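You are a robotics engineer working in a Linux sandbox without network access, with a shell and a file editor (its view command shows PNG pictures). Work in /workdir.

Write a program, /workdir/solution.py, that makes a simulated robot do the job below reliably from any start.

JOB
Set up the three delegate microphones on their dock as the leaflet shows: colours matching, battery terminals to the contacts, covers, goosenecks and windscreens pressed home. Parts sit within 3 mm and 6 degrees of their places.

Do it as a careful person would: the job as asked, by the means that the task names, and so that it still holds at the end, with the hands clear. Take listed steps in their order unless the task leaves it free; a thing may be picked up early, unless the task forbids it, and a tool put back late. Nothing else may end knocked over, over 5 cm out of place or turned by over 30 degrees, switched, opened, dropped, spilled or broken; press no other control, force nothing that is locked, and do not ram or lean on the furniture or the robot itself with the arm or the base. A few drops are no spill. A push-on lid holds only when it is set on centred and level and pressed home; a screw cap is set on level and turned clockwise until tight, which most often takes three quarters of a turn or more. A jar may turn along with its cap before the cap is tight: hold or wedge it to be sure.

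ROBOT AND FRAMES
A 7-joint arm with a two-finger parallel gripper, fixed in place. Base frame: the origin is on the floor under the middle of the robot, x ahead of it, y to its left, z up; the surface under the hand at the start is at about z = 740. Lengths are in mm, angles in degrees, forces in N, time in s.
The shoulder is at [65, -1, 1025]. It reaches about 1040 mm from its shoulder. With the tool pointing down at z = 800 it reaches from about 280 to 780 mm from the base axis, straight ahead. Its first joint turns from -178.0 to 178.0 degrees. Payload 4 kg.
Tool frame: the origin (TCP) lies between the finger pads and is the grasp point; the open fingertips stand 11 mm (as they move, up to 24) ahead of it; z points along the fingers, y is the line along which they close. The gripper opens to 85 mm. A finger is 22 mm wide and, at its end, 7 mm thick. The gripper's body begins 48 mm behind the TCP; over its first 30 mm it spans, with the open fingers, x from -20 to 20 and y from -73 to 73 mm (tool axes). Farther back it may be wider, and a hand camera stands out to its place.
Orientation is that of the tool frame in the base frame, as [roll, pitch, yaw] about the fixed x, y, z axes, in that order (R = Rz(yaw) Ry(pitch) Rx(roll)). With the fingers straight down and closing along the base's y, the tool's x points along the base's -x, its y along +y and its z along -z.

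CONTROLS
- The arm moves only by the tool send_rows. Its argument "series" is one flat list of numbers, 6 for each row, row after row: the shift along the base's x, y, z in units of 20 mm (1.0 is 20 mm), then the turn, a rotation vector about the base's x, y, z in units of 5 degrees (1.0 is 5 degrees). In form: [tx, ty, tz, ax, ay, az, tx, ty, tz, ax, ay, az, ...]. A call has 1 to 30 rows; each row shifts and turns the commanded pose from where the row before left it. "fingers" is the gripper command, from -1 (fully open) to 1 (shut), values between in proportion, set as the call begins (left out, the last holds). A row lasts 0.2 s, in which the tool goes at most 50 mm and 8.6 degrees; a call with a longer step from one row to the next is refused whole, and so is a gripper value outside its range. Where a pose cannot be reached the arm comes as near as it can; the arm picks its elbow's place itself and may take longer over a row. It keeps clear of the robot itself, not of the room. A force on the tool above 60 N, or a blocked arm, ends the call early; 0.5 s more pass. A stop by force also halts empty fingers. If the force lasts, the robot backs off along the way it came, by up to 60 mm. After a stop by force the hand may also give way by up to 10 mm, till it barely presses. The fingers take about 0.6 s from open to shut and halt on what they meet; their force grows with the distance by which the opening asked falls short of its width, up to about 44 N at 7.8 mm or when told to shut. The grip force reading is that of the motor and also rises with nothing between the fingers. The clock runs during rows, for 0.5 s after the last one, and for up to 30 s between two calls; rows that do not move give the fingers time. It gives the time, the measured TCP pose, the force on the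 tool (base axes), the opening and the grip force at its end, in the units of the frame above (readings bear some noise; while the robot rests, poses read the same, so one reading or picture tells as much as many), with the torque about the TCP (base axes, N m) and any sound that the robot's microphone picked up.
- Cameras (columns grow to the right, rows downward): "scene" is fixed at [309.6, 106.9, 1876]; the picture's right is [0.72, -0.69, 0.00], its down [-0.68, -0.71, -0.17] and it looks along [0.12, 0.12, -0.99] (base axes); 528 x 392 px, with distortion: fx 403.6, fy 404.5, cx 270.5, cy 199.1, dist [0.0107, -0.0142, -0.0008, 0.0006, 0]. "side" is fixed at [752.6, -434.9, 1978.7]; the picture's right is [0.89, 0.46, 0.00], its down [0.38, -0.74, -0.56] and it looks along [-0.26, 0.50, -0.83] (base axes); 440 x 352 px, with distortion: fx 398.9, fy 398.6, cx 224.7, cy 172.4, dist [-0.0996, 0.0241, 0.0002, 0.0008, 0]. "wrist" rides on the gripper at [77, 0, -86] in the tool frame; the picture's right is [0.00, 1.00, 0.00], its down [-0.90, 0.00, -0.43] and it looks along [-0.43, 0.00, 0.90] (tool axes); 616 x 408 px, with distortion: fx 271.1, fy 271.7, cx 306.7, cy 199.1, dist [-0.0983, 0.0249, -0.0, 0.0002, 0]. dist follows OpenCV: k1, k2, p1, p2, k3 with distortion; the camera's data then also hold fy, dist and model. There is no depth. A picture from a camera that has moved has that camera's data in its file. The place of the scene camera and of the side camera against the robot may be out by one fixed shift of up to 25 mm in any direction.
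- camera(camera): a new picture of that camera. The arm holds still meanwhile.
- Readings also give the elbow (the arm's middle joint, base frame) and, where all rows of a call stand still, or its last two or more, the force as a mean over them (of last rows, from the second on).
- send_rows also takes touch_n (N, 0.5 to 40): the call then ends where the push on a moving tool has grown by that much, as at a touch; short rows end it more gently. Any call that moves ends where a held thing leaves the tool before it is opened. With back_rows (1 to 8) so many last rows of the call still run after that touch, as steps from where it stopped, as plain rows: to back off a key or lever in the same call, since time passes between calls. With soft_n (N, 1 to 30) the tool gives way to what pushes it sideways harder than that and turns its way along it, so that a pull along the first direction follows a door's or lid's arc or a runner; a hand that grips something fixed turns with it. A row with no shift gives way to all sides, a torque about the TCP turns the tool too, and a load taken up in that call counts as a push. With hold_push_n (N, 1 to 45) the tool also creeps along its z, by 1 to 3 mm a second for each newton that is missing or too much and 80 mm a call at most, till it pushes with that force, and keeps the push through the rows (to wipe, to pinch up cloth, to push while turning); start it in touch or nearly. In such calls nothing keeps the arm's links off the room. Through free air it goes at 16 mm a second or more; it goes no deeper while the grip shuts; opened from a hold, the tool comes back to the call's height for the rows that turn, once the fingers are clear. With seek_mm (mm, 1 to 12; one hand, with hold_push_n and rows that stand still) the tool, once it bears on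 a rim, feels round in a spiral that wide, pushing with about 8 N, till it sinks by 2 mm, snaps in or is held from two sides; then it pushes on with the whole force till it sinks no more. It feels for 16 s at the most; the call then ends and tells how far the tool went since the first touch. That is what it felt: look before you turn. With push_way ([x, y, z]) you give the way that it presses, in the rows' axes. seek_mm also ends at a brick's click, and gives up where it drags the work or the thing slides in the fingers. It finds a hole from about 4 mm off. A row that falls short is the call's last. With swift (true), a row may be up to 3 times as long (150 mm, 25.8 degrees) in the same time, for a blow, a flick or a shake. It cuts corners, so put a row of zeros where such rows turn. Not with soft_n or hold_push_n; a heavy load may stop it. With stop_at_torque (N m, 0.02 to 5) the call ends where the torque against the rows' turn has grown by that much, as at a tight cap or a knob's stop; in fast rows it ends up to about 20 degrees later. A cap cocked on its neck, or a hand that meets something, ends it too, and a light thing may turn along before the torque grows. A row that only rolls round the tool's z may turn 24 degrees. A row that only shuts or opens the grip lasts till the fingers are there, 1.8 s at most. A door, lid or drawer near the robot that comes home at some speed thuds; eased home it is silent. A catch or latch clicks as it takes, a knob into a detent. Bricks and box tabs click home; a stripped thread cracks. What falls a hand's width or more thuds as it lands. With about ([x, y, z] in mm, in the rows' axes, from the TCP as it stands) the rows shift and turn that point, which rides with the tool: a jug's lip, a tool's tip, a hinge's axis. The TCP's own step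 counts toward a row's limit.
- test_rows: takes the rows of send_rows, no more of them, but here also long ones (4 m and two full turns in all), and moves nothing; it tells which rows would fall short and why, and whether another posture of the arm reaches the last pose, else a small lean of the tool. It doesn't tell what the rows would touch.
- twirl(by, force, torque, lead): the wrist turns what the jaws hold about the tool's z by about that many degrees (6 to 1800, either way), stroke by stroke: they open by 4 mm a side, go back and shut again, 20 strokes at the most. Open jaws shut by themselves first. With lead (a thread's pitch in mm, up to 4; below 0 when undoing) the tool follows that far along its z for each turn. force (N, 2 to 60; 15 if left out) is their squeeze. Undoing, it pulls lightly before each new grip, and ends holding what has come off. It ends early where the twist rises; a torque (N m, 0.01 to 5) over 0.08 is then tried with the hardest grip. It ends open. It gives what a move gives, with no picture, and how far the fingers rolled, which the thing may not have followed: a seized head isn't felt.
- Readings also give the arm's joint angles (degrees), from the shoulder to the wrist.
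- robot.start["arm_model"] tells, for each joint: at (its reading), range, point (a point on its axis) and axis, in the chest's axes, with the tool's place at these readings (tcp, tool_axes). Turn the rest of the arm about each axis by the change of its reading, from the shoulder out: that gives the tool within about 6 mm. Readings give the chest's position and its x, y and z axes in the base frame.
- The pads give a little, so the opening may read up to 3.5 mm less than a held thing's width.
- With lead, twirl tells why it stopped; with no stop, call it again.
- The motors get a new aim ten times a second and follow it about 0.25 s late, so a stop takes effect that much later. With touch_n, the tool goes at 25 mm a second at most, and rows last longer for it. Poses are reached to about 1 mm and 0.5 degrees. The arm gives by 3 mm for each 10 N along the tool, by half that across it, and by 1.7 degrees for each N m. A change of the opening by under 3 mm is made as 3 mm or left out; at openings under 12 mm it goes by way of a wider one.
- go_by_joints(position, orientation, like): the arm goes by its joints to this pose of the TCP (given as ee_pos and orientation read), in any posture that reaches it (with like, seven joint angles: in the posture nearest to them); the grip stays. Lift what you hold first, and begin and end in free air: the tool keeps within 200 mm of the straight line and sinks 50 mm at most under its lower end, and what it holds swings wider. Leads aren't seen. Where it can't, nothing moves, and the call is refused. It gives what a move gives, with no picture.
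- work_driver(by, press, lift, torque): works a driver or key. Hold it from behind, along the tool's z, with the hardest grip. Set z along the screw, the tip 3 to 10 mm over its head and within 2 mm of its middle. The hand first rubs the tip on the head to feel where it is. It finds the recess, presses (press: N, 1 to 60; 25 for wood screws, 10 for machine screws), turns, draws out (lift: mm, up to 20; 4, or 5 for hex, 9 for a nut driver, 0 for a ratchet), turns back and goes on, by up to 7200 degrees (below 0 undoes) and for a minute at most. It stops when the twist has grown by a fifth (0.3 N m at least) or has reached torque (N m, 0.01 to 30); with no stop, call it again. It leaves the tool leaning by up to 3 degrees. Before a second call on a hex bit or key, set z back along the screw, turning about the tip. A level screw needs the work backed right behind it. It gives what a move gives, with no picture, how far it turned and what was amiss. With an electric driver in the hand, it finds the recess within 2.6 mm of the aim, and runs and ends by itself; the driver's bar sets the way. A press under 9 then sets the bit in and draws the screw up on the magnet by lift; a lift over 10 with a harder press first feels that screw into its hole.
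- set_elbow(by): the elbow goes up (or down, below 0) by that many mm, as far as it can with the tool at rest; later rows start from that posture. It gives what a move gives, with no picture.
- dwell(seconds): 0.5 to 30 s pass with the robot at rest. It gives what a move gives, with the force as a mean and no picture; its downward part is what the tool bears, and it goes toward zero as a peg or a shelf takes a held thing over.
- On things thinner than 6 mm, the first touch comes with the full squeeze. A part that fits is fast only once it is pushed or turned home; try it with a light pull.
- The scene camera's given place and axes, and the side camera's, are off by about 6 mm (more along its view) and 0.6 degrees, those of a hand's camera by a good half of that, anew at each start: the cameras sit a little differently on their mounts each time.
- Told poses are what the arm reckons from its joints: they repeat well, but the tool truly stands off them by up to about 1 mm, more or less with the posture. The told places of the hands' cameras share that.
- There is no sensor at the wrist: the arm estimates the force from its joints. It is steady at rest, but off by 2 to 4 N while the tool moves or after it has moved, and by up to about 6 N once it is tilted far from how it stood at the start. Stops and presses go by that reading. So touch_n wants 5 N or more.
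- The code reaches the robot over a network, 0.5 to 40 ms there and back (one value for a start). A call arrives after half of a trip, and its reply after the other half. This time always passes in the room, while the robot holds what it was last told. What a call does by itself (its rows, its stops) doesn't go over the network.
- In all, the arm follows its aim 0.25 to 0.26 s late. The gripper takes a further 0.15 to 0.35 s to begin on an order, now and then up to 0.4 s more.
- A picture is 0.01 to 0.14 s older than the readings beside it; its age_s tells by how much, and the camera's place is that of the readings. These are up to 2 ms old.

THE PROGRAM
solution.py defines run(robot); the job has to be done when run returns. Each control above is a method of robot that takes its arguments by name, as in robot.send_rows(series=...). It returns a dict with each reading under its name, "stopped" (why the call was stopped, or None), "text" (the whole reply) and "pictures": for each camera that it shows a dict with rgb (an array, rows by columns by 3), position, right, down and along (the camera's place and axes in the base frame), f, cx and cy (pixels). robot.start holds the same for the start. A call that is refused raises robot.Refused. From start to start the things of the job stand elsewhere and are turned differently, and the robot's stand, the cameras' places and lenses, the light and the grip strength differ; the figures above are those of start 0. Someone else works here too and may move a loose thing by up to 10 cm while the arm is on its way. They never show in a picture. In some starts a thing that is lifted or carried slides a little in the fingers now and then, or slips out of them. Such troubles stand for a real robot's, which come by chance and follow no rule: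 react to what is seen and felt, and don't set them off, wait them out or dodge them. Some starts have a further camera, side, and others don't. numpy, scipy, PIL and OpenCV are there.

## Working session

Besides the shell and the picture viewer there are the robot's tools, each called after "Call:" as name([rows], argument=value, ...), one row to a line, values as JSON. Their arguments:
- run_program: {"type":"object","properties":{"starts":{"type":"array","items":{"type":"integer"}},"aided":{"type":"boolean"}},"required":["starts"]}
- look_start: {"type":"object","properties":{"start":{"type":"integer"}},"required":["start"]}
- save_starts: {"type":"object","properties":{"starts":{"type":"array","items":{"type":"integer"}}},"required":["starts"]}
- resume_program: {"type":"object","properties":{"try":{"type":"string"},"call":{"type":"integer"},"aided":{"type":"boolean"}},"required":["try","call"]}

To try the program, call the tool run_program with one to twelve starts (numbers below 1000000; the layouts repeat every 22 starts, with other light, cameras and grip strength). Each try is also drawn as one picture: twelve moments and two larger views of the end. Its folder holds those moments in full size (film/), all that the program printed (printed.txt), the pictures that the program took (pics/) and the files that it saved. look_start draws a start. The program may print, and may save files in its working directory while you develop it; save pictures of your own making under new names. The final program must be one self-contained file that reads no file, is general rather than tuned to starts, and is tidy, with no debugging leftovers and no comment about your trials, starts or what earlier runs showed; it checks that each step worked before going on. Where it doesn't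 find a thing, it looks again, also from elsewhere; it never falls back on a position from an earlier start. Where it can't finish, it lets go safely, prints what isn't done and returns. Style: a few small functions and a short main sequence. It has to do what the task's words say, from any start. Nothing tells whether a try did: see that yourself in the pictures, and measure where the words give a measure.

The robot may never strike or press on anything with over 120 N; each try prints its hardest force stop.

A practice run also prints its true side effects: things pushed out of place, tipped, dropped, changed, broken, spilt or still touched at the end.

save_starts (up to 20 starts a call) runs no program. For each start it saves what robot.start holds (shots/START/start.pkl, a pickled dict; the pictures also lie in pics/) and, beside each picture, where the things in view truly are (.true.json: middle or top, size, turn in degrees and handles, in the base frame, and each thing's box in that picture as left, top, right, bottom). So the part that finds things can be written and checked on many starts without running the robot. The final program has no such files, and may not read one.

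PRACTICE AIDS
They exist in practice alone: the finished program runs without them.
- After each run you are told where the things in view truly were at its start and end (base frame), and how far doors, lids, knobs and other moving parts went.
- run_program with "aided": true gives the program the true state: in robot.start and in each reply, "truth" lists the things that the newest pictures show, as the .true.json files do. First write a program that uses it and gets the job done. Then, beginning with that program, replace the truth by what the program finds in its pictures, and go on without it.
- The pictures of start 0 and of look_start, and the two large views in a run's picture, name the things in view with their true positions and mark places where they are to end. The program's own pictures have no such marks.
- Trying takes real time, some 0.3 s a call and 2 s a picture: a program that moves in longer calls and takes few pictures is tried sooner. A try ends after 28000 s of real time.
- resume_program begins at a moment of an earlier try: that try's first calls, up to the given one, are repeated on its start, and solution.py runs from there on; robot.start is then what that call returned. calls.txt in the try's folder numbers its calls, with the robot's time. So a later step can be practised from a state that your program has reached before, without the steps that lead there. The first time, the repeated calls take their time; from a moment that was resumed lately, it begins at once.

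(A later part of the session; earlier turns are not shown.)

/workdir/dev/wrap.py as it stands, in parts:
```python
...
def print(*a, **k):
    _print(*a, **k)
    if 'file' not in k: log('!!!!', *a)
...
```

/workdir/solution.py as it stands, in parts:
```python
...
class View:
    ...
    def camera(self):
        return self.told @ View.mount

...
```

Call:
run_program(starts=[3300,3301,3302,3303,3304,3305,3306,3307,3308,3309,3310])

```text
start 3300: the program ran to its end; ended at 1489 s after 804 calls; force stops 1, the hardest at 60 N; side effects: none; picture: runs/029_start3300/film.png
truly, at the start (base frame, mm): charging dock middle [497.0, 249.0, 751.0], turned -45.0 degrees; delegate unit middle [372.0, 449.0, 758.0], turned -47.0 degrees; block battery middle [466.0, 31.0, 749.0], turned -166.0 degrees; name plate middle [748.0, 15.0, 778.0], turned -45.0 degrees; delegate unit middle [261.0, 666.0, 758.0], turned -169.0 degrees; block battery middle [301.0, 228.0, 749.0], turned -62.0 degrees; name plate middle [652.0, 112.0, 778.0], turned -45.0 degrees; delegate unit middle [217.0, 475.0, 758.0], turned -29.0 degrees; block battery middle [345.0, 161.0, 749.0], turned 125.0 degrees; name plate middle [700.0, 63.0, 778.0], turned -45.0 degrees; battery cover middle [26.0, 444.0, 747.0], turned 54.0 degrees; gooseneck middle [745.0, 108.0, 837.0], turned 45.0 degrees; foam windscreen middle [633.0, 26.0, 753.0], turned -74.0 degrees; battery cover middle [222.0, 289.0, 747.0], turned 155.0 degrees; gooseneck middle [793.0, 60.0, 837.0], turned 45.0 degrees; foam windscreen middle [659.0, -65.0, 753.0], turned -119.0 degrees
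truly, at the end (base frame, mm): charging dock middle [497.0, 249.0, 751.0], turned -45.0 degrees; delegate unit middle [435.0, 320.0, 772.0], turned -45.0 degrees; block battery middle [436.0, 321.0, 776.0], turned -46.0 degrees; name plate middle [391.0, 278.0, 798.0], turned -45.0 degrees; delegate unit middle [499.0, 252.0, 772.0], turned -46.0 degrees; block battery middle [569.0, 187.0, 776.0], turned -45.0 degrees; name plate middle [456.0, 210.0, 798.0], turned -46.0 degrees; delegate unit middle [568.0, 186.0, 772.0], turned -45.0 degrees; block battery middle [500.0, 254.0, 776.0], turned -45.0 degrees; name plate middle [524.0, 143.0, 798.0], turned -45.0 degrees; battery cover middle [436.0, 321.0, 793.0], turned -45.0 degrees; gooseneck middle [472.0, 357.0, 857.0], turned 105.0 degrees; foam windscreen middle [472.0, 357.0, 934.0], turned 154.0 degrees; battery cover middle [501.0, 253.0, 793.0], turned 134.0 degrees; gooseneck middle [537.0, 288.0, 857.0], turned 78.0 degrees; foam windscreen middle [537.0, 288.0, 934.0], turned 46.0 degrees
windscreen (green): it is not home
windscreen (green): it does not go in
windscreen (green): it does not show in the fingers
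windscreen (green): it is not home
windscreen (green): it is not home
All three microphones are set up.

start 3301: the program ran to its end; ended at 981 s after 554 calls; force stops 0; side effects: none; picture: runs/029_start3301/film.png
truly, at the start (base frame, mm): charging dock middle [518.0, 275.0, 751.0], turned -49.0 degrees; delegate unit middle [407.0, 482.0, 758.0], turned -46.0 degrees; block battery middle [530.0, -37.0, 749.0], turned 10.0 degrees; name plate middle [757.0, 15.0, 778.0], turned -52.0 degrees; delegate unit middle [238.0, 664.0, 758.0], turned -127.0 degrees; block battery middle [306.0, 280.0, 749.0], turned 68.0 degrees; name plate middle [672.0, 122.0, 778.0], turned -52.0 degrees; delegate unit middle [320.0, 518.0, 758.0], turned -42.0 degrees; block battery middle [509.0, 482.0, 749.0], turned 134.0 degrees; name plate middle [714.0, 69.0, 778.0], turned -52.0 degrees; battery cover middle [205.0, 553.0, 747.0], turned -1.0 degrees; gooseneck middle [764.0, 108.0, 837.0], turned 38.0 degrees; foam windscreen middle [596.0, 73.0, 753.0], turned -151.0 degrees; battery cover middle [194.0, 288.0, 747.0], turned 130.0 degrees; gooseneck middle [806.0, 55.0, 837.0], turned 38.0 degrees; foam windscreen middle [432.0, 146.0, 753.0], turned 74.0 degrees
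truly, at the end (base frame, mm): charging dock middle [518.0, 275.0, 751.0], turned -49.0 degrees; delegate unit middle [461.0, 350.0, 772.0], turned -50.0 degrees; block battery middle [463.0, 351.0, 776.0], turned -50.0 degrees; name plate middle [414.0, 311.0, 798.0], turned -50.0 degrees; delegate unit middle [522.0, 277.0, 772.0], turned -50.0 degrees; block battery middle [524.0, 279.0, 776.0], turned -50.0 degrees; name plate middle [476.0, 239.0, 798.0], turned -50.0 degrees; delegate unit middle [583.0, 207.0, 772.0], turned -50.0 degrees; block battery middle [585.0, 208.0, 776.0], turned -49.0 degrees; name plate middle [537.0, 167.0, 798.0], turned -50.0 degrees; battery cover middle [462.0, 352.0, 793.0], turned -50.0 degrees; gooseneck middle [500.0, 384.0, 857.0], turned 79.0 degrees; foam windscreen middle [500.0, 384.0, 934.0], turned 151.0 degrees; battery cover middle [524.0, 279.0, 793.0], turned 130.0 degrees; gooseneck middle [562.0, 311.0, 857.0], turned 63.0 degrees; foam windscreen middle [562.0, 311.0, 934.0], turned -92.0 degrees
All three microphones are set up.

start 3302: the program ran to its end; ended at 1083 s after 557 calls; force stops 0; side effects: none; picture: runs/029_start3302/film.png
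truly, at the start (base frame, mm): charging dock middle [505.0, 51.0, 751.0], turned -90.0 degrees; delegate unit middle [539.0, 264.0, 758.0], turned 89.0 degrees; block battery middle [639.0, 95.0, 749.0], turned -16.0 degrees; name plate middle [473.0, -282.0, 778.0], turned -90.0 degrees; delegate unit middle [475.0, 487.0, 758.0], turned 22.0 degrees; block battery middle [377.0, -226.0, 749.0], turned 173.0 degrees; name plate middle [474.0, -146.0, 778.0], turned -90.0 degrees; delegate unit middle [542.0, 351.0, 758.0], turned -91.0 degrees; block battery middle [368.0, 221.0, 749.0], turned 136.0 degrees; name plate middle [473.0, -214.0, 778.0], turned -90.0 degrees; battery cover middle [370.0, 480.0, 747.0], turned -24.0 degrees; gooseneck middle [536.0, -215.0, 837.0], turned 0.0 degrees; foam windscreen middle [640.0, -393.0, 753.0], turned -61.0 degrees; battery cover middle [280.0, 189.0, 747.0], turned 30.0 degrees; gooseneck middle [536.0, -283.0, 837.0], turned 0.0 degrees; foam windscreen middle [291.0, 109.0, 753.0], turned 139.0 degrees
truly, at the end (base frame, mm): charging dock middle [505.0, 51.0, 751.0], turned -90.0 degrees; delegate unit middle [511.0, 147.0, 772.0], turned -90.0 degrees; block battery middle [513.0, 146.0, 776.0], turned -90.0 degrees; name plate middle [451.0, 146.0, 798.0], turned -90.0 degrees; delegate unit middle [510.0, 51.0, 772.0], turned -90.0 degrees; block battery middle [511.0, -43.0, 776.0], turned -90.0 degrees; name plate middle [449.0, 52.0, 798.0], turned -90.0 degrees; delegate unit middle [509.0, -43.0, 772.0], turned -90.0 degrees; block battery middle [511.0, 52.0, 776.0], turned -88.0 degrees; name plate middle [450.0, -43.0, 798.0], turned -90.0 degrees; battery cover middle [513.0, 147.0, 793.0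], turned -90.0 degrees; gooseneck middle [563.0, 147.0, 857.0], turned 23.0 degrees; foam windscreen middle [563.0, 147.0, 934.0], turned 127.0 degrees; battery cover middle [512.0, 51.0, 793.0], turned -90.0 degrees; gooseneck middle [562.0, 51.0, 857.0], turned 41.0 degrees; foam windscreen middle [562.0, 51.0, 934.0], turned 134.0 degrees
unit (red): the fingers did not close on it
unit (green): it slipped in the fingers
All three microphones are set up.

start 3303: the program ran to its end; ended at 841 s after 470 calls; force stops 0; side effects: none; picture: runs/029_start3303/film.png
truly, at the start (base frame, mm): charging dock middle [461.0, -88.0, 751.0], turned -79.0 degrees; delegate unit middle [534.0, 124.0, 758.0], turned -85.0 degrees; block battery middle [306.0, -26.0, 749.0], turned 149.0 degrees; name plate middle [573.0, -494.0, 778.0], turned -68.0 degrees; delegate unit middle [598.0, 393.0, 758.0], turned -63.0 degrees; block battery middle [618.0, -23.0, 749.0], turned -49.0 degrees; name plate middle [522.0, -368.0, 778.0], turned -68.0 degrees; delegate unit middle [602.0, 236.0, 758.0], turned -65.0 degrees; block battery middle [306.0, 179.0, 749.0], turned 133.0 degrees; name plate middle [547.0, -431.0, 778.0], turned -68.0 degrees; battery cover middle [442.0, 352.0, 747.0], turned 2.0 degrees; gooseneck middle [606.0, -407.0, 837.0], turned 22.0 degrees; foam windscreen middle [329.0, -324.0, 753.0], turned 142.0 degrees; battery cover middle [340.0, 342.0, 747.0], turned -104.0 degrees; gooseneck middle [632.0, -470.0, 837.0], turned 22.0 degrees; foam windscreen middle [417.0, -326.0, 753.0], turned 164.0 degrees
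truly, at the end (base frame, mm): charging dock middle [461.0, -88.0, 751.0], turned -79.0 degrees; delegate unit middle [449.0, 6.0, 772.0], turned -79.0 degrees; block battery middle [468.0, -86.0, 776.0], turned -79.0 degrees; name plate middle [390.0, -6.0, 798.0], turned -79.0 degrees; delegate unit middle [466.0, -87.0, 772.0], turned -79.0 degrees; block battery middle [450.0, 7.0, 776.0], turned -80.0 degrees; name plate middle [407.0, -99.0, 798.0], turned -80.0 degrees; delegate unit middle [482.0, -181.0, 772.0], turned -79.0 degrees; block battery middle [485.0, -181.0, 776.0], turned -79.0 degrees; name plate middle [424.0, -193.0, 798.0], turned -79.0 degrees; battery cover middle [451.0, 6.0, 793.0], turned -79.0 degrees; gooseneck middle [500.0, 16.0, 857.0], turned 50.0 degrees; foam windscreen middle [500.0, 16.0, 934.0], turned 136.0 degrees; battery cover middle [468.0, -87.0, 793.0], turned -79.0 degrees; gooseneck middle [517.0, -77.0, 857.0], turned 72.0 degrees; foam windscreen middle [517.0, -77.0, 934.0], turned -138.0 degrees
All three microphones are set up.

start 3304: the program ran to its end; ended at 858 s after 480 calls; force stops 0; side effects: none; picture: runs/029_start3304/film.png
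truly, at the start (base frame, mm): charging dock middle [515.0, -111.0, 751.0], turned -84.0 degrees; delegate unit middle [479.0, 121.0, 758.0], turned -98.0 degrees; block battery middle [333.0, -213.0, 749.0], turned 67.0 degrees; name plate middle [528.0, -480.0, 778.0], turned -109.0 degrees; delegate unit middle [702.0, 245.0, 758.0], turned -81.0 degrees; block battery middle [335.0, -90.0, 749.0], turned 173.0 degrees; name plate middle [573.0, -352.0, 778.0], turned -109.0 degrees; delegate unit middle [513.0, 246.0, 758.0], turned -76.0 degrees; block battery middle [377.0, -359.0, 749.0], turned -72.0 degrees; name plate middle [550.0, -416.0, 778.0], turned -109.0 degrees; battery cover middle [357.0, 290.0, 747.0], turned 57.0 degrees; gooseneck middle [610.0, -437.0, 837.0], turned -19.0 degrees; foam windscreen middle [317.0, -317.0, 753.0], turned -172.0 degrees; battery cover middle [349.0, 168.0, 747.0], turned 89.0 degrees; gooseneck middle [587.0, -501.0, 837.0], turned -19.0 degrees; foam windscreen middle [270.0, -120.0, 753.0], turned 121.0 degrees
truly, at the end (base frame, mm): charging dock middle [515.0, -111.0, 751.0], turned -84.0 degrees; delegate unit middle [510.0, -16.0, 772.0], turned -84.0 degrees; block battery middle [532.0, -206.0, 776.0], turned -82.0 degrees; name plate middle [450.0, -23.0, 798.0], turned -84.0 degrees; delegate unit middle [521.0, -111.0, 772.0], turned -84.0 degrees; block battery middle [523.0, -111.0, 776.0], turned -84.0 degrees; name plate middle [461.0, -117.0, 798.0], turned -83.0 degrees; delegate unit middle [530.0, -206.0, 772.0], turned -84.0 degrees; block battery middle [512.0, -16.0, 776.0], turned -84.0 degrees; name plate middle [470.0, -212.0, 798.0], turned -84.0 degrees; battery cover middle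 [512.0, -16.0, 793.0], turned 96.0 degrees; gooseneck middle [562.0, -11.0, 857.0], turned 9.0 degrees; foam windscreen middle [562.0, -11.0, 934.0], turned 119.0 degrees; battery cover middle [523.0, -111.0, 793.0], turned 96.0 degrees; gooseneck middle [572.0, -105.0, 857.0], turned 26.0 degrees; foam windscreen middle [572.0, -105.0, 934.0], turned -152.0 degrees
unit (red): it is not where it was
All three microphones are set up.

start 3305: the program ran to its end; ended at 1036 s after 556 calls; force stops 0; side effects: none; picture: runs/029_start3305/film.png
truly, at the start (base frame, mm): charging dock middle [398.0, 367.0, 751.0], turned 41.0 degrees; delegate unit middle [331.0, 566.0, 758.0], turned -51.0 degrees; block battery middle [353.0, 145.0, 749.0], turned -115.0 degrees; name plate middle [613.0, 125.0, 778.0], turned -28.0 degrees; delegate unit middle [108.0, 753.0, 758.0], turned -163.0 degrees; block battery middle [191.0, 402.0, 749.0], turned -147.0 degrees; name plate middle [493.0, 189.0, 778.0], turned -28.0 degrees; delegate unit middle [228.0, 645.0, 758.0], turned -59.0 degrees; block battery middle [242.0, 246.0, 749.0], turned -162.0 degrees; name plate middle [553.0, 157.0, 778.0], turned -28.0 degrees; battery cover middle [2.0, 489.0, 747.0], turned 135.0 degrees; gooseneck middle [583.0, 213.0, 837.0], turned 62.0 degrees; foam windscreen middle [480.0, 79.0, 753.0], turned -59.0 degrees; battery cover middle [101.0, 397.0, 747.0], turned -158.0 degrees; gooseneck middle [643.0, 181.0, 837.0], turned 62.0 degrees; foam windscreen middle [517.0, 21.0, 753.0], turned 139.0 degrees
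truly, at the end (base frame, mm): charging dock middle [398.0, 367.0, 751.0], turned 41.0 degrees; delegate unit middle [324.0, 308.0, 772.0], turned 41.0 degrees; block battery middle [323.0, 309.0, 776.0], turned 41.0 degrees; name plate middle [363.0, 263.0, 798.0], turned 41.0 degrees; delegate unit middle [395.0, 371.0, 772.0], turned 41.0 degrees; block battery middle [393.0, 373.0, 776.0], turned 41.0 degrees; name plate middle [435.0, 326.0, 798.0], turned 41.0 degrees; delegate unit middle [466.0, 432.0, 772.0], turned 41.0 degrees; block battery middle [464.0, 435.0, 776.0], turned 41.0 degrees; name plate middle [506.0, 386.0, 798.0], turned 41.0 degrees; battery cover middle [323.0, 310.0, 793.0], turned -139.0 degrees; gooseneck middle [290.0, 347.0, 857.0], turned 155.0 degrees; foam windscreen middle [290.0, 347.0, 934.0], turned 162.0 degrees; battery cover middle [394.0, 373.0, 793.0], turned -139.0 degrees; gooseneck middle [361.0, 411.0, 857.0], turned 155.0 degrees; foam windscreen middle [361.0, 411.0, 934.0], turned -52.0 degrees
battery (green): the fingers did not close on it
All three microphones are set up.

start 3306: the program ran to its end; ended at 1033 s after 565 calls; force stops 0; side effects: none; picture: runs/029_start3306/film.png
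truly, at the start (base frame, mm): charging dock middle [470.0, 330.0, 751.0], turned -49.0 degrees; delegate unit middle [300.0, 522.0, 758.0], turned -59.0 degrees; block battery middle [420.0, 140.0, 749.0], turned 105.0 degrees; name plate middle [761.0, 58.0, 778.0], turned -42.0 degrees; delegate unit middle [75.0, 513.0, 758.0], turned -1.0 degrees; block battery middle [566.0, 145.0, 749.0], turned -149.0 degrees; name plate middle [660.0, 149.0, 778.0], turned -42.0 degrees; delegate unit middle [172.0, 636.0, 758.0], turned -92.0 degrees; block battery middle [663.0, 340.0, 749.0], turned 137.0 degrees; name plate middle [710.0, 104.0, 778.0], turned -42.0 degrees; battery cover middle [451.0, 600.0, 747.0], turned 80.0 degrees; gooseneck middle [752.0, 151.0, 837.0], turned 48.0 degrees; foam windscreen middle [576.0, 33.0, 753.0], turned -86.0 degrees; battery cover middle [166.0, 429.0, 747.0], turned -69.0 degrees; gooseneck middle [803.0, 105.0, 837.0], turned 48.0 degrees; foam windscreen middle [360.0, 181.0, 753.0], turned -163.0 degrees
truly, at the end (base frame, mm): charging dock middle [470.0, 330.0, 751.0], turned -49.0 degrees; delegate unit middle [410.0, 403.0, 772.0], turned -48.0 degrees; block battery middle [413.0, 404.0, 776.0], turned -48.0 degrees; name plate middle [366.0, 362.0, 798.0], turned -48.0 degrees; delegate unit middle [474.0, 334.0, 772.0], turned -49.0 degrees; block battery middle [538.0, 264.0, 776.0], turned -49.0 degrees; name plate middle [429.0, 296.0, 798.0], turned -49.0 degrees; delegate unit middle [537.0, 262.0, 772.0], turned -49.0 degrees; block battery middle [476.0, 335.0, 776.0], turned -49.0 degrees; name plate middle [493.0, 223.0, 798.0], turned -49.0 degrees; battery cover middle [412.0, 404.0, 793.0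], turned 132.0 degrees; gooseneck middle [449.0, 438.0, 857.0], turned 85.0 degrees; foam windscreen middle [449.0, 438.0, 934.0], turned 178.0 degrees; battery cover middle [476.0, 335.0, 793.0], turned -49.0 degrees; gooseneck middle [514.0, 368.0, 857.0], turned 79.0 degrees; foam windscreen middle [514.0, 368.0, 934.0], turned -125.0 degrees
cover (red): it slipped in the fingers
All three microphones are set up.

start 3307: the program ran to its end; ended at 994 s after 548 calls; force stops 0; side effects: none; picture: runs/029_start3307/film.png
truly, at the start (base frame, mm): charging dock middle [540.0, -203.0, 751.0], turned -100.0 degrees; delegate unit middle [525.0, 11.0, 758.0], turned -96.0 degrees; block battery middle [336.0, -429.0, 749.0], turned 78.0 degrees; name plate middle [466.0, -568.0, 778.0], turned -91.0 degrees; delegate unit middle [694.0, 173.0, 758.0], turned -116.0 degrees; block battery middle [368.0, -276.0, 749.0], turned 2.0 degrees; name plate middle [469.0, -432.0, 778.0], turned -91.0 degrees; delegate unit middle [528.0, 115.0, 758.0], turned -95.0 degrees; block battery middle [295.0, -370.0, 749.0], turned 79.0 degrees; name plate middle [468.0, -500.0, 778.0], turned -91.0 degrees; battery cover middle [288.0, 96.0, 747.0], turned -73.0 degrees; gooseneck middle [531.0, -502.0, 837.0], turned -1.0 degrees; foam windscreen middle [323.0, -525.0, 753.0], turned 97.0 degrees; battery cover middle [344.0, 242.0, 747.0], turned -70.0 degrees; gooseneck middle [529.0, -570.0, 837.0], turned -1.0 degrees; foam windscreen middle [320.0, -613.0, 753.0], turned -58.0 degrees
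truly, at the end (base frame, mm): charging dock middle [540.0, -203.0, 751.0], turned -100.0 degrees; delegate unit middle [561.0, -111.0, 772.0], turned -100.0 degrees; block battery middle [545.0, -203.0, 776.0], turned -100.0 degrees; name plate middle [503.0, -100.0, 798.0], turned -100.0 degrees; delegate unit middle [544.0, -203.0, 772.0], turned -100.0 degrees; block battery middle [530.0, -297.0, 776.0], turned -100.0 degrees; name plate middle [485.0, -192.0, 798.0], turned -101.0 degrees; delegate unit middle [529.0, -297.0, 772.0], turned -100.0 degrees; block battery middle [562.0, -110.0, 776.0], turned -101.0 degrees; name plate middle [471.0, -289.0, 798.0], turned -100.0 degrees; battery cover middle [563.0, -111.0, 793.0], turned -100.0 degrees; gooseneck middle [613.0, -119.0, 857.0], turned 48.0 degrees; foam windscreen middle [613.0, -119.0, 934.0], turned 83.0 degrees; battery cover middle [546.0, -204.0, 793.0], turned -100.0 degrees; gooseneck middle [595.0, -213.0, 857.0], turned 32.0 degrees; foam windscreen middle [595.0, -213.0, 934.0], turned 176.0 degrees
windscreen (green): it does not go in
All three microphones are set up.

start 3308: the program ran to its end; ended at 1062 s after 588 calls; force stops 0; side effects: none; picture: runs/029_start3308/film.png
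truly, at the start (base frame, mm): charging dock middle [519.0, 283.0, 751.0], turned -39.0 degrees; delegate unit middle [424.0, 496.0, 758.0], turned -46.0 degrees; block battery middle [478.0, 82.0, 749.0], turned 173.0 degrees; name plate middle [725.0, -23.0, 778.0], turned -59.0 degrees; delegate unit middle [199.0, 600.0, 758.0], turned -85.0 degrees; block battery middle [236.0, 363.0, 749.0], turned 163.0 degrees; name plate middle [655.0, 93.0, 778.0], turned -59.0 degrees; delegate unit middle [299.0, 491.0, 758.0], turned 137.0 degrees; block battery middle [546.0, 43.0, 749.0], turned -118.0 degrees; name plate middle [690.0, 35.0, 778.0], turned -59.0 degrees; battery cover middle [160.0, 426.0, 747.0], turned 151.0 degrees; gooseneck middle [744.0, 68.0, 837.0], turned 31.0 degrees; foam windscreen middle [677.0, -151.0, 753.0], turned -74.0 degrees; battery cover middle [157.0, 302.0, 747.0], turned -39.0 degrees; gooseneck middle [779.0, 9.0, 837.0], turned 31.0 degrees; foam windscreen middle [782.0, 175.0, 753.0], turned -110.0 degrees
truly, at the end (base frame, mm): charging dock middle [519.0, 283.0, 751.0], turned -39.0 degrees; delegate unit middle [448.0, 345.0, 772.0], turned -38.0 degrees; block battery middle [450.0, 347.0, 776.0], turned -39.0 degrees; name plate middle [409.0, 297.0, 798.0], turned -38.0 degrees; delegate unit middle [523.0, 287.0, 772.0], turned -39.0 degrees; block battery middle [597.0, 228.0, 776.0], turned -39.0 degrees; name plate middle [486.0, 239.0, 798.0], turned -39.0 degrees; delegate unit middle [597.0, 227.0, 772.0], turned -39.0 degrees; block battery middle [525.0, 289.0, 776.0], turned -37.0 degrees; name plate middle [560.0, 179.0, 798.0], turned -39.0 degrees; battery cover middle [449.0, 347.0, 793.0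], turned 142.0 degrees; gooseneck middle [480.0, 386.0, 857.0], turned 91.0 degrees; foam windscreen middle [480.0, 386.0, 934.0], turned 175.0 degrees; battery cover middle [524.0, 288.0, 793.0], turned -39.0 degrees; gooseneck middle [556.0, 327.0, 857.0], turned 73.0 degrees; foam windscreen middle [556.0, 327.0, 934.0], turned -115.0 degrees
battery (blue): it slipped in the fingers
windscreen (green): it slipped in the fingers
All three microphones are set up.

start 3309: the program ran to its end; ended at 950 s after 504 calls; force stops 0; side effects: none; picture: runs/029_start3309/film.png
truly, at the start (base frame, mm): charging dock middle [528.0, 276.0, 751.0], turned -49.0 degrees; delegate unit middle [390.0, 425.0, 758.0], turned 131.0 degrees; block battery middle [592.0, 44.0, 749.0], turned -174.0 degrees; name plate middle [739.0, -5.0, 778.0], turned -50.0 degrees; delegate unit middle [113.0, 603.0, 758.0], turned -164.0 degrees; block battery middle [384.0, 208.0, 749.0], turned -97.0 degrees; name plate middle [653.0, 100.0, 778.0], turned -50.0 degrees; delegate unit middle [401.0, 626.0, 758.0], turned -33.0 degrees; block battery middle [192.0, 355.0, 749.0], turned 108.0 degrees; name plate middle [696.0, 47.0, 778.0], turned -50.0 degrees; battery cover middle [310.0, 269.0, 747.0], turned -54.0 degrees; gooseneck middle [745.0, 88.0, 837.0], turned 40.0 degrees; foam windscreen middle [479.0, 36.0, 753.0], turned -6.0 degrees; battery cover middle [206.0, 255.0, 747.0], turned 32.0 degrees; gooseneck middle [788.0, 35.0, 837.0], turned 40.0 degrees; foam windscreen middle [946.0, 168.0, 753.0], turned -75.0 degrees
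truly, at the end (base frame, mm): charging dock middle [528.0, 276.0, 751.0], turned -49.0 degrees; delegate unit middle [472.0, 351.0, 772.0], turned -49.0 degrees; block battery middle [596.0, 211.0, 776.0], turned -49.0 degrees; name plate middle [426.0, 313.0, 798.0], turned -50.0 degrees; delegate unit middle [533.0, 280.0, 772.0], turned -49.0 degrees; block battery middle [473.0, 352.0, 776.0], turned -49.0 degrees; name plate middle [488.0, 240.0, 798.0], turned -49.0 degrees; delegate unit middle [594.0, 208.0, 772.0], turned -49.0 degrees; block battery middle [534.0, 281.0, 776.0], turned -50.0 degrees; name plate middle [549.0, 169.0, 798.0], turned -49.0 degrees; battery cover middle [473.0, 353.0, 793.0], turned -50.0 degrees; gooseneck middle [511.0, 385.0, 857.0], turned 79.0 degrees; foam windscreen middle [511.0, 385.0, 934.0], turned 137.0 degrees; battery cover middle [534.0, 281.0, 793.0], turned -49.0 degrees; gooseneck middle [572.0, 314.0, 857.0], turned 50.0 degrees; foam windscreen middle [572.0, 314.0, 934.0], turned -174.0 degrees
unit (green): it slipped in the fingers
unit (green): it slipped in the fingers
All three microphones are set up.

start 3310: the program ran to its end; ended at 1117 s after 594 calls; force stops 0; side effects: none; picture: runs/029_start3310/film.png
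truly, at the start (base frame, mm): charging dock middle [543.0, -147.0, 751.0], turned 92.0 degrees; delegate unit middle [586.0, 83.0, 758.0], turned -103.0 degrees; block battery middle [368.0, -509.0, 749.0], turned -106.0 degrees; name plate middle [477.0, -505.0, 778.0], turned -93.0 degrees; delegate unit middle [720.0, 301.0, 758.0], turned -105.0 degrees; block battery middle [384.0, -434.0, 749.0], turned -55.0 degrees; name plate middle [485.0, -370.0, 778.0], turned -93.0 degrees; delegate unit middle [546.0, 243.0, 758.0], turned -118.0 degrees; block battery middle [382.0, -299.0, 749.0], turned 78.0 degrees; name plate middle [481.0, -437.0, 778.0], turned -93.0 degrees; battery cover middle [416.0, 198.0, 747.0], turned -153.0 degrees; gooseneck middle [543.0, -441.0, 837.0], turned -3.0 degrees; foam windscreen middle [633.0, -444.0, 753.0], turned 2.0 degrees; battery cover middle [314.0, 155.0, 747.0], turned -137.0 degrees; gooseneck middle [539.0, -509.0, 837.0], turned -3.0 degrees; foam windscreen middle [352.0, -204.0, 753.0], turned 13.0 degrees
truly, at the end (base frame, mm): charging dock middle [543.0, -147.0, 751.0], turned 92.0 degrees; delegate unit middle [544.0, -242.0, 772.0], turned 93.0 degrees; block battery middle [543.0, -243.0, 776.0], turned 93.0 degrees; name plate middle [602.0, -238.0, 798.0], turned 93.0 degrees; delegate unit middle [540.0, -148.0, 772.0], turned 92.0 degrees; block battery middle [535.0, -52.0, 776.0], turned 92.0 degrees; name plate middle [601.0, -145.0, 798.0], turned 92.0 degrees; delegate unit middle [536.0, -52.0, 772.0], turned 92.0 degrees; block battery middle [538.0, -148.0, 776.0], turned 93.0 degrees; name plate middle [597.0, -49.0, 798.0], turned 92.0 degrees; battery cover middle [542.0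, -242.0, 793.0], turned 93.0 degrees; gooseneck middle [492.0, -245.0, 857.0], turned 64.0 degrees; foam windscreen middle [492.0, -245.0, 934.0], turned -128.0 degrees; battery cover middle [538.0, -148.0, 793.0], turned -88.0 degrees; gooseneck middle [488.0, -150.0, 857.0], turned 21.0 degrees; foam windscreen middle [488.0, -150.0, 934.0], turned -133.0 degrees
battery (green): the fingers did not close on it
battery (green): it slipped in the fingers
battery (green): it slipped in the fingers
All three microphones are set up.
```

```bash
cd /workdir; cat dev/ends.py; cat dev/ends2.py; cat dev/ends3.py; ls runs/029_start3300 runs/029_start3300/film; for d in runs/029*; do echo $d $(tail -1 $d/calls.txt | cut -c1-120); done; grep -n -i "force" runs/029_start3300/calls.txt | head
```

```text
# the last wrist view of each run (lower right of film.png), side by side
import sys,glob,cv2,numpy as np
ims=[]
for d in sorted(glob.glob(f'/workdir/runs/{sys.argv[1]}*')):
    f=cv2.imread(d+'/film.png'); s=sorted(glob.glob(d+'/film/*.png'))[-1]
    p=sorted(glob.glob(d+'/pics/*wrist.png'))[-1]
    im=cv2.imread(p); im=cv2.resize(im,(462,306)); cv2.putText(im,d.split('start')[-1],(5,20),0,.7,(0,255,255),2); ims.append(im)
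while len(ims)%3: ims.append(0*ims[0])
cv2.imwrite('/workdir/v/a.png',np.vstack([np.hstack(ims[i:i+3]) for i in range(0,len(ims),3)]))
# the wrist view at the end of each run (lower right of film.png), side by side
import sys,glob,cv2,numpy as np
ims=[]
for d in sorted(glob.glob(f'/workdir/runs/{sys.argv[1]}*')):
    f=cv2.imread(d+'/film.png'); im=cv2.resize(f[600:,640:],(480,300),interpolation=cv2.INTER_AREA); cv2.putText(im,d.split('start')[-1],(5,290),0,.7,(255,255,255),2); ims.append(im)
while len(ims)%3: ims.append(0*ims[0])
cv2.imwrite('/workdir/v/a.png',np.vstack([np.hstack(ims[i:i+3]) for i in range(0,len(ims),3)]))
# the last of the program's wrist pictures that shows most of the blue windscreen's surroundings
import sys,glob,cv2,numpy as np
ims=[]
for r in sys.argv[1:]:
    d=glob.glob(f'/workdir/runs/*start{r}')[-1]; ps=sorted(glob.glob(d+'/pics/*wrist.png'))
    for p in (ps[-6],ps[-5],ps[-3]):
        im=cv2.resize(cv2.imread(p),(462,306)); cv2.putText(im,r+' '+p.split('/')[-1][:3],(5,20),0,.6,(0,255,255),2); ims.append(im)
cv2.imwrite('/workdir/v/a.png',np.vstack([np.hstack(ims[i:i+3]) for i in range(0,len(ims),3)]))
ims=[]
for r in sys.argv[1:]:
    d=glob.glob(f'/workdir/runs/*start{r}')[-1]; ims.append(cv2.imread(sorted(glob.glob(d+'/film/*.png'))[-1]))
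cv2.imwrite('/workdir/v/b.png',np.hstack(ims))
runs/029_start3300:
calls.txt
film
film.png
pics
printed.txt
solution.py

runs/029_start3300/film:
00_0s.png
01_86s.png
02_128s.png
03_182s.png
04_259s.png
05_371s.png
06_459s.png
07_638s.png
08_924s.png
09_1138s.png
10_1332s.png
11_1489s.png
runs/029_start3300 804 1488.5 s send_rows
runs/029_start3301 554 980.6 s send_rows
runs/029_start3302 557 1082.6 s send_rows
runs/029_start3303 470 841.2 s send_rows
runs/029_start3304 480 858.5 s send_rows
runs/029_start3305 556 1036.2 s send_rows
runs/029_start3306 565 1033.1 s send_rows
runs/029_start3307 548 993.5 s send_rows
runs/029_start3308 588 1061.6 s send_rows
runs/029_start3309 504 949.9 s send_rows
runs/029_start3310 594 1117.0 s send_rows
```

```bash
cd /workdir; python dev/ends2.py 029; cat > dev/probe.py <<'E'
def run(robot):
    seen = {}
    def note(r):
        for t in r['truth']: seen[(t['name'], tuple(t['centre']))] = t
    for c in ('scene', 'wrist'):
        note(robot.camera(camera=c))
    print('tilts', len(seen), [(t['name'], t['centre'][2], t['tilt']) for t in seen.values() if t['tilt'] or 'plate' in t['name']])
E
cp dev/probe.py solution.py
```

```text
(no output)
```

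View /workdir/v/a.png

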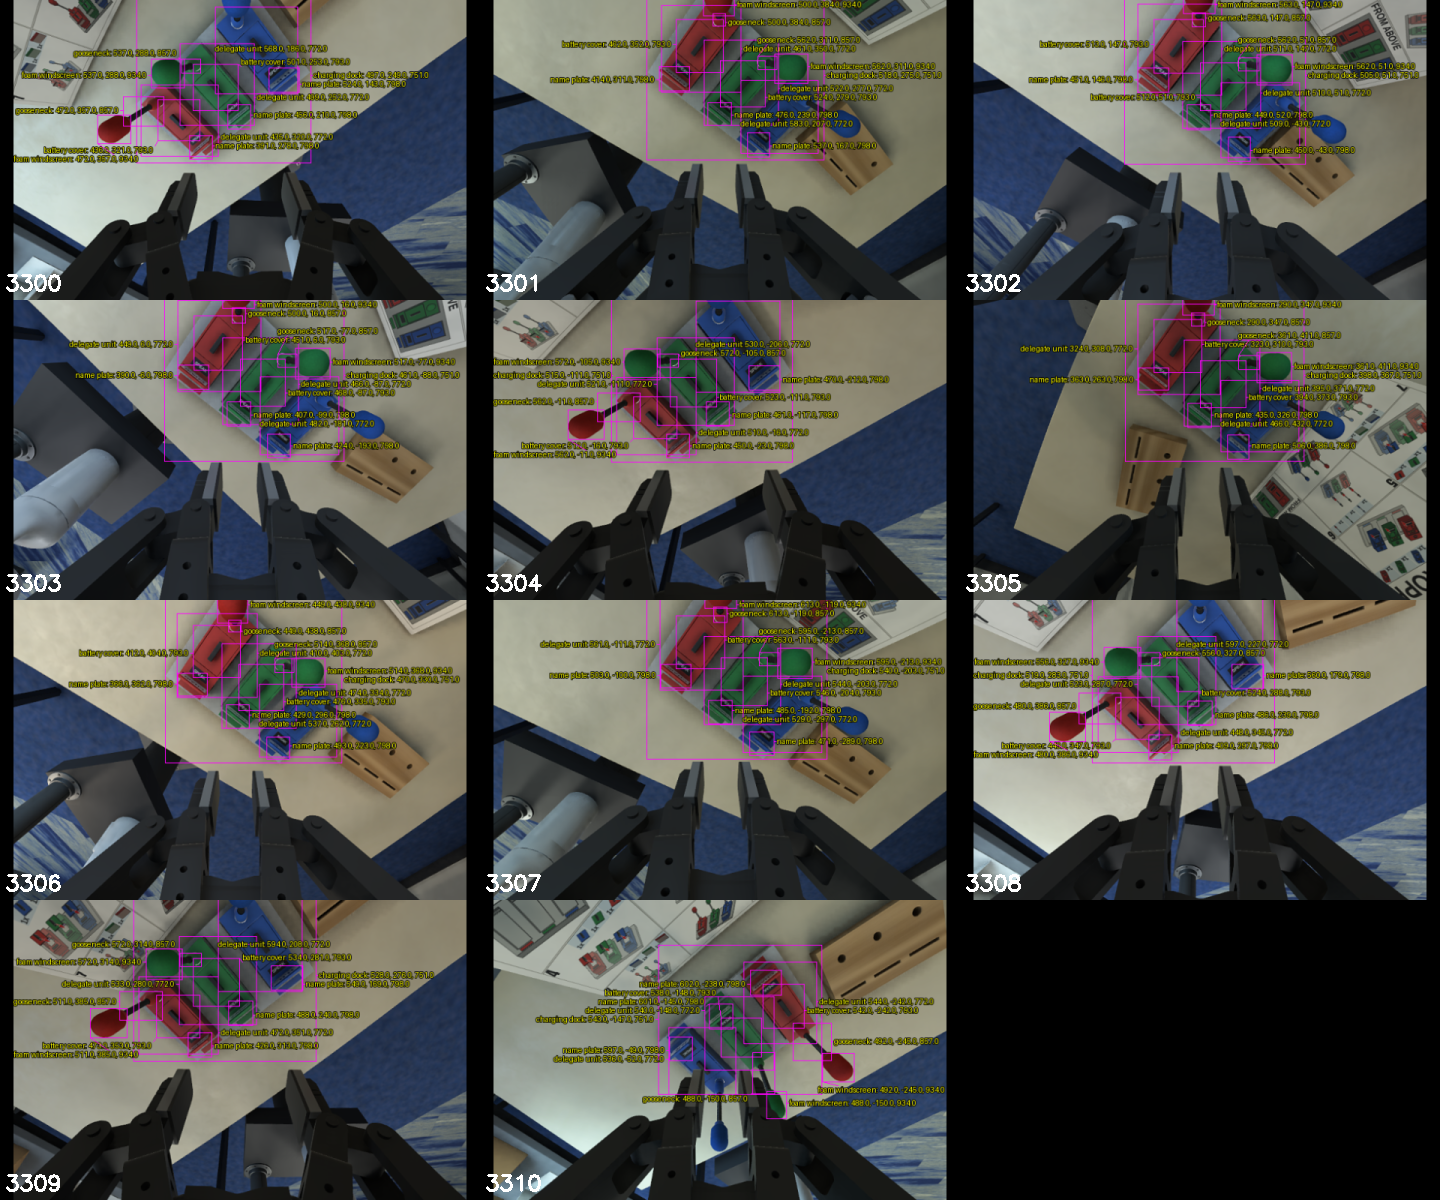

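Call:
resume_program(try="029_start3300", call=804, aided=true)

```text
start 3300: the program ran to its end; ended at 1489 s after 2 calls; force stops 1, the hardest at 60 N; side effects: none; picture: runs/030_start3300/film.png
truly, at the start (base frame, mm): charging dock middle [497.0, 249.0, 751.0], turned -45.0 degrees; delegate unit middle [372.0, 449.0, 758.0], turned -47.0 degrees; block battery middle [466.0, 31.0, 749.0], turned -166.0 degrees; name plate middle [748.0, 15.0, 778.0], turned -45.0 degrees; delegate unit middle [261.0, 666.0, 758.0], turned -169.0 degrees; block battery middle [301.0, 228.0, 749.0], turned -62.0 degrees; name plate middle [652.0, 112.0, 778.0], turned -45.0 degrees; delegate unit middle [217.0, 475.0, 758.0], turned -29.0 degrees; block battery middle [345.0, 161.0, 749.0], turned 125.0 degrees; name plate middle [700.0, 63.0, 778.0], turned -45.0 degrees; battery cover middle [26.0, 444.0, 747.0], turned 54.0 degrees; gooseneck middle [745.0, 108.0, 837.0], turned 45.0 degrees; foam windscreen middle [633.0, 26.0, 753.0], turned -74.0 degrees; battery cover middle [222.0, 289.0, 747.0], turned 155.0 degrees; gooseneck middle [793.0, 60.0, 837.0], turned 45.0 degrees; foam windscreen middle [659.0, -65.0, 753.0], turned -119.0 degrees
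truly, at the end (base frame, mm): charging dock middle [497.0, 249.0, 751.0], turned -45.0 degrees; delegate unit middle [435.0, 320.0, 772.0], turned -45.0 degrees; block battery middle [436.0, 321.0, 776.0], turned -46.0 degrees; name plate middle [391.0, 278.0, 798.0], turned -45.0 degrees; delegate unit middle [499.0, 252.0, 772.0], turned -46.0 degrees; block battery middle [569.0, 187.0, 776.0], turned -45.0 degrees; name plate middle [456.0, 210.0, 798.0], turned -46.0 degrees; delegate unit middle [568.0, 186.0, 772.0], turned -45.0 degrees; block battery middle [500.0, 254.0, 776.0], turned -45.0 degrees; name plate middle [524.0, 143.0, 798.0], turned -45.0 degrees; battery cover middle [436.0, 321.0, 793.0], turned -45.0 degrees; gooseneck middle [472.0, 357.0, 857.0], turned 105.0 degrees; foam windscreen middle [472.0, 357.0, 934.0], turned 154.0 degrees; battery cover middle [501.0, 253.0, 793.0], turned 134.0 degrees; gooseneck middle [537.0, 288.0, 857.0], turned 78.0 degrees; foam windscreen middle [537.0, 288.0, 934.0], turned 46.0 degrees
tilts 16 [('name plate', 798.0, 0), ('name plate', 798.0, 1), ('name plate', 798.0, 2)]
```

Call:
resume_program(try="029_start3301", call=554, aided=true)

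```text
start 3301: the program ran to its end; ended at 981 s after 2 calls; force stops 0; side effects: none; picture: runs/031_start3301/film.png
truly, at the start (base frame, mm): charging dock middle [518.0, 275.0, 751.0], turned -49.0 degrees; delegate unit middle [407.0, 482.0, 758.0], turned -46.0 degrees; block battery middle [530.0, -37.0, 749.0], turned 10.0 degrees; name plate middle [757.0, 15.0, 778.0], turned -52.0 degrees; delegate unit middle [238.0, 664.0, 758.0], turned -127.0 degrees; block battery middle [306.0, 280.0, 749.0], turned 68.0 degrees; name plate middle [672.0, 122.0, 778.0], turned -52.0 degrees; delegate unit middle [320.0, 518.0, 758.0], turned -42.0 degrees; block battery middle [509.0, 482.0, 749.0], turned 134.0 degrees; name plate middle [714.0, 69.0, 778.0], turned -52.0 degrees; battery cover middle [205.0, 553.0, 747.0], turned -1.0 degrees; gooseneck middle [764.0, 108.0, 837.0], turned 38.0 degrees; foam windscreen middle [596.0, 73.0, 753.0], turned -151.0 degrees; battery cover middle [194.0, 288.0, 747.0], turned 130.0 degrees; gooseneck middle [806.0, 55.0, 837.0], turned 38.0 degrees; foam windscreen middle [432.0, 146.0, 753.0], turned 74.0 degrees
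truly, at the end (base frame, mm): charging dock middle [518.0, 275.0, 751.0], turned -49.0 degrees; delegate unit middle [461.0, 350.0, 772.0], turned -50.0 degrees; block battery middle [463.0, 351.0, 776.0], turned -50.0 degrees; name plate middle [414.0, 311.0, 798.0], turned -50.0 degrees; delegate unit middle [522.0, 277.0, 772.0], turned -50.0 degrees; block battery middle [524.0, 279.0, 776.0], turned -50.0 degrees; name plate middle [476.0, 239.0, 798.0], turned -50.0 degrees; delegate unit middle [583.0, 207.0, 772.0], turned -50.0 degrees; block battery middle [585.0, 208.0, 776.0], turned -49.0 degrees; name plate middle [537.0, 167.0, 798.0], turned -50.0 degrees; battery cover middle [462.0, 352.0, 793.0], turned -50.0 degrees; gooseneck middle [500.0, 384.0, 857.0], turned 79.0 degrees; foam windscreen middle [500.0, 384.0, 934.0], turned 151.0 degrees; battery cover middle [524.0, 279.0, 793.0], turned 130.0 degrees; gooseneck middle [562.0, 311.0, 857.0], turned 63.0 degrees; foam windscreen middle [562.0, 311.0, 934.0], turned -92.0 degrees
tilts 16 [('name plate', 798.0, 3), ('name plate', 798.0, 0), ('name plate', 798.0, 0)]
```

Call:
resume_program(try="029_start3302", call=557, aided=true)

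```text
start 3302: the program ran to its end; ended at 1083 s after 2 calls; force stops 0; side effects: none; picture: runs/032_start3302/film.png
truly, at the start (base frame, mm): charging dock middle [505.0, 51.0, 751.0], turned -90.0 degrees; delegate unit middle [539.0, 264.0, 758.0], turned 89.0 degrees; block battery middle [639.0, 95.0, 749.0], turned -16.0 degrees; name plate middle [473.0, -282.0, 778.0], turned -90.0 degrees; delegate unit middle [475.0, 487.0, 758.0], turned 22.0 degrees; block battery middle [377.0, -226.0, 749.0], turned 173.0 degrees; name plate middle [474.0, -146.0, 778.0], turned -90.0 degrees; delegate unit middle [542.0, 351.0, 758.0], turned -91.0 degrees; block battery middle [368.0, 221.0, 749.0], turned 136.0 degrees; name plate middle [473.0, -214.0, 778.0], turned -90.0 degrees; battery cover middle [370.0, 480.0, 747.0], turned -24.0 degrees; gooseneck middle [536.0, -215.0, 837.0], turned 0.0 degrees; foam windscreen middle [640.0, -393.0, 753.0], turned -61.0 degrees; battery cover middle [280.0, 189.0, 747.0], turned 30.0 degrees; gooseneck middle [536.0, -283.0, 837.0], turned 0.0 degrees; foam windscreen middle [291.0, 109.0, 753.0], turned 139.0 degrees
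truly, at the end (base frame, mm): charging dock middle [505.0, 51.0, 751.0], turned -90.0 degrees; delegate unit middle [511.0, 147.0, 772.0], turned -90.0 degrees; block battery middle [513.0, 146.0, 776.0], turned -90.0 degrees; name plate middle [451.0, 146.0, 798.0], turned -90.0 degrees; delegate unit middle [510.0, 51.0, 772.0], turned -90.0 degrees; block battery middle [511.0, -43.0, 776.0], turned -90.0 degrees; name plate middle [449.0, 52.0, 798.0], turned -90.0 degrees; delegate unit middle [509.0, -43.0, 772.0], turned -90.0 degrees; block battery middle [511.0, 52.0, 776.0], turned -88.0 degrees; name plate middle [450.0, -43.0, 798.0], turned -90.0 degrees; battery cover middle [513.0, 147.0, 793.0], turned -90.0 degrees; gooseneck middle [563.0, 147.0, 857.0], turned 23.0 degrees; foam windscreen middle [563.0, 147.0, 934.0], turned 127.0 degrees; battery cover middle [512.0, 51.0, 793.0], turned -90.0 degrees; gooseneck middle [562.0, 51.0, 857.0], turned 41.0 degrees; foam windscreen middle [562.0, 51.0, 934.0], turned 134.0 degrees
tilts 16 [('name plate', 798.0, 0), ('name plate', 798.0, 0), ('name plate', 798.0, 0)]
```

Call:
resume_program(try="029_start3303", call=470, aided=true)

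```text
start 3303: the program ran to its end; ended at 841 s after 2 calls; force stops 0; side effects: none; picture: runs/033_start3303/film.png
truly, at the start (base frame, mm): charging dock middle [461.0, -88.0, 751.0], turned -79.0 degrees; delegate unit middle [534.0, 124.0, 758.0], turned -85.0 degrees; block battery middle [306.0, -26.0, 749.0], turned 149.0 degrees; name plate middle [573.0, -494.0, 778.0], turned -68.0 degrees; delegate unit middle [598.0, 393.0, 758.0], turned -63.0 degrees; block battery middle [618.0, -23.0, 749.0], turned -49.0 degrees; name plate middle [522.0, -368.0, 778.0], turned -68.0 degrees; delegate unit middle [602.0, 236.0, 758.0], turned -65.0 degrees; block battery middle [306.0, 179.0, 749.0], turned 133.0 degrees; name plate middle [547.0, -431.0, 778.0], turned -68.0 degrees; battery cover middle [442.0, 352.0, 747.0], turned 2.0 degrees; gooseneck middle [606.0, -407.0, 837.0], turned 22.0 degrees; foam windscreen middle [329.0, -324.0, 753.0], turned 142.0 degrees; battery cover middle [340.0, 342.0, 747.0], turned -104.0 degrees; gooseneck middle [632.0, -470.0, 837.0], turned 22.0 degrees; foam windscreen middle [417.0, -326.0, 753.0], turned 164.0 degrees
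truly, at the end (base frame, mm): charging dock middle [461.0, -88.0, 751.0], turned -79.0 degrees; delegate unit middle [449.0, 6.0, 772.0], turned -79.0 degrees; block battery middle [468.0, -86.0, 776.0], turned -79.0 degrees; name plate middle [390.0, -6.0, 798.0], turned -79.0 degrees; delegate unit middle [466.0, -87.0, 772.0], turned -79.0 degrees; block battery middle [450.0, 7.0, 776.0], turned -80.0 degrees; name plate middle [407.0, -99.0, 798.0], turned -80.0 degrees; delegate unit middle [482.0, -181.0, 772.0], turned -79.0 degrees; block battery middle [485.0, -181.0, 776.0], turned -79.0 degrees; name plate middle [424.0, -193.0, 798.0], turned -79.0 degrees; battery cover middle [451.0, 6.0, 793.0], turned -79.0 degrees; gooseneck middle [500.0, 16.0, 857.0], turned 50.0 degrees; foam windscreen middle [500.0, 16.0, 934.0], turned 136.0 degrees; battery cover middle [468.0, -87.0, 793.0], turned -79.0 degrees; gooseneck middle [517.0, -77.0, 857.0], turned 72.0 degrees; foam windscreen middle [517.0, -77.0, 934.0], turned -138.0 degrees
tilts 16 [('name plate', 798.0, 0), ('name plate', 798.0, 0), ('name plate', 798.0, 2)]
```

Call:
resume_program(try="029_start3304", call=480, aided=true)

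```text
start 3304: the program ran to its end; ended at 858 s after 2 calls; force stops 0; side effects: none; picture: runs/034_start3304/film.png
truly, at the start (base frame, mm): charging dock middle [515.0, -111.0, 751.0], turned -84.0 degrees; delegate unit middle [479.0, 121.0, 758.0], turned -98.0 degrees; block battery middle [333.0, -213.0, 749.0], turned 67.0 degrees; name plate middle [528.0, -480.0, 778.0], turned -109.0 degrees; delegate unit middle [702.0, 245.0, 758.0], turned -81.0 degrees; block battery middle [335.0, -90.0, 749.0], turned 173.0 degrees; name plate middle [573.0, -352.0, 778.0], turned -109.0 degrees; delegate unit middle [513.0, 246.0, 758.0], turned -76.0 degrees; block battery middle [377.0, -359.0, 749.0], turned -72.0 degrees; name plate middle [550.0, -416.0, 778.0], turned -109.0 degrees; battery cover middle [357.0, 290.0, 747.0], turned 57.0 degrees; gooseneck middle [610.0, -437.0, 837.0], turned -19.0 degrees; foam windscreen middle [317.0, -317.0, 753.0], turned -172.0 degrees; battery cover middle [349.0, 168.0, 747.0], turned 89.0 degrees; gooseneck middle [587.0, -501.0, 837.0], turned -19.0 degrees; foam windscreen middle [270.0, -120.0, 753.0], turned 121.0 degrees
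truly, at the end (base frame, mm): charging dock middle [515.0, -111.0, 751.0], turned -84.0 degrees; delegate unit middle [510.0, -16.0, 772.0], turned -84.0 degrees; block battery middle [532.0, -206.0, 776.0], turned -82.0 degrees; name plate middle [450.0, -23.0, 798.0], turned -84.0 degrees; delegate unit middle [521.0, -111.0, 772.0], turned -84.0 degrees; block battery middle [523.0, -111.0, 776.0], turned -84.0 degrees; name plate middle [461.0, -117.0, 798.0], turned -83.0 degrees; delegate unit middle [530.0, -206.0, 772.0], turned -84.0 degrees; block battery middle [512.0, -16.0, 776.0], turned -84.0 degrees; name plate middle [470.0, -212.0, 798.0], turned -84.0 degrees; battery cover middle [512.0, -16.0, 793.0], turned 96.0 degrees; gooseneck middle [562.0, -11.0, 857.0], turned 9.0 degrees; foam windscreen middle [562.0, -11.0, 934.0], turned 119.0 degrees; battery cover middle [523.0, -111.0, 793.0], turned 96.0 degrees; gooseneck middle [572.0, -105.0, 857.0], turned 26.0 degrees; foam windscreen middle [572.0, -105.0, 934.0], turned -152.0 degrees
tilts 16 [('name plate', 798.0, 0), ('name plate', 798.0, 0), ('name plate', 798.0, 0)]
```

Call:
resume_program(try="029_start3305", call=556, aided=true)

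```text
start 3305: the program ran to its end; ended at 1036 s after 2 calls; force stops 0; side effects: none; picture: runs/035_start3305/film.png
truly, at the start (base frame, mm): charging dock middle [398.0, 367.0, 751.0], turned 41.0 degrees; delegate unit middle [331.0, 566.0, 758.0], turned -51.0 degrees; block battery middle [353.0, 145.0, 749.0], turned -115.0 degrees; name plate middle [613.0, 125.0, 778.0], turned -28.0 degrees; delegate unit middle [108.0, 753.0, 758.0], turned -163.0 degrees; block battery middle [191.0, 402.0, 749.0], turned -147.0 degrees; name plate middle [493.0, 189.0, 778.0], turned -28.0 degrees; delegate unit middle [228.0, 645.0, 758.0], turned -59.0 degrees; block battery middle [242.0, 246.0, 749.0], turned -162.0 degrees; name plate middle [553.0, 157.0, 778.0], turned -28.0 degrees; battery cover middle [2.0, 489.0, 747.0], turned 135.0 degrees; gooseneck middle [583.0, 213.0, 837.0], turned 62.0 degrees; foam windscreen middle [480.0, 79.0, 753.0], turned -59.0 degrees; battery cover middle [101.0, 397.0, 747.0], turned -158.0 degrees; gooseneck middle [643.0, 181.0, 837.0], turned 62.0 degrees; foam windscreen middle [517.0, 21.0, 753.0], turned 139.0 degrees
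truly, at the end (base frame, mm): charging dock middle [398.0, 367.0, 751.0], turned 41.0 degrees; delegate unit middle [324.0, 308.0, 772.0], turned 41.0 degrees; block battery middle [323.0, 309.0, 776.0], turned 41.0 degrees; name plate middle [363.0, 263.0, 798.0], turned 41.0 degrees; delegate unit middle [395.0, 371.0, 772.0], turned 41.0 degrees; block battery middle [393.0, 373.0, 776.0], turned 41.0 degrees; name plate middle [435.0, 326.0, 798.0], turned 41.0 degrees; delegate unit middle [466.0, 432.0, 772.0], turned 41.0 degrees; block battery middle [464.0, 435.0, 776.0], turned 41.0 degrees; name plate middle [506.0, 386.0, 798.0], turned 41.0 degrees; battery cover middle [323.0, 310.0, 793.0], turned -139.0 degrees; gooseneck middle [290.0, 347.0, 857.0], turned 155.0 degrees; foam windscreen middle [290.0, 347.0, 934.0], turned 162.0 degrees; battery cover middle [394.0, 373.0, 793.0], turned -139.0 degrees; gooseneck middle [361.0, 411.0, 857.0], turned 155.0 degrees; foam windscreen middle [361.0, 411.0, 934.0], turned -52.0 degrees
tilts 16 [('name plate', 798.0, 3), ('name plate', 798.0, 0), ('name plate', 798.0, 4)]
```

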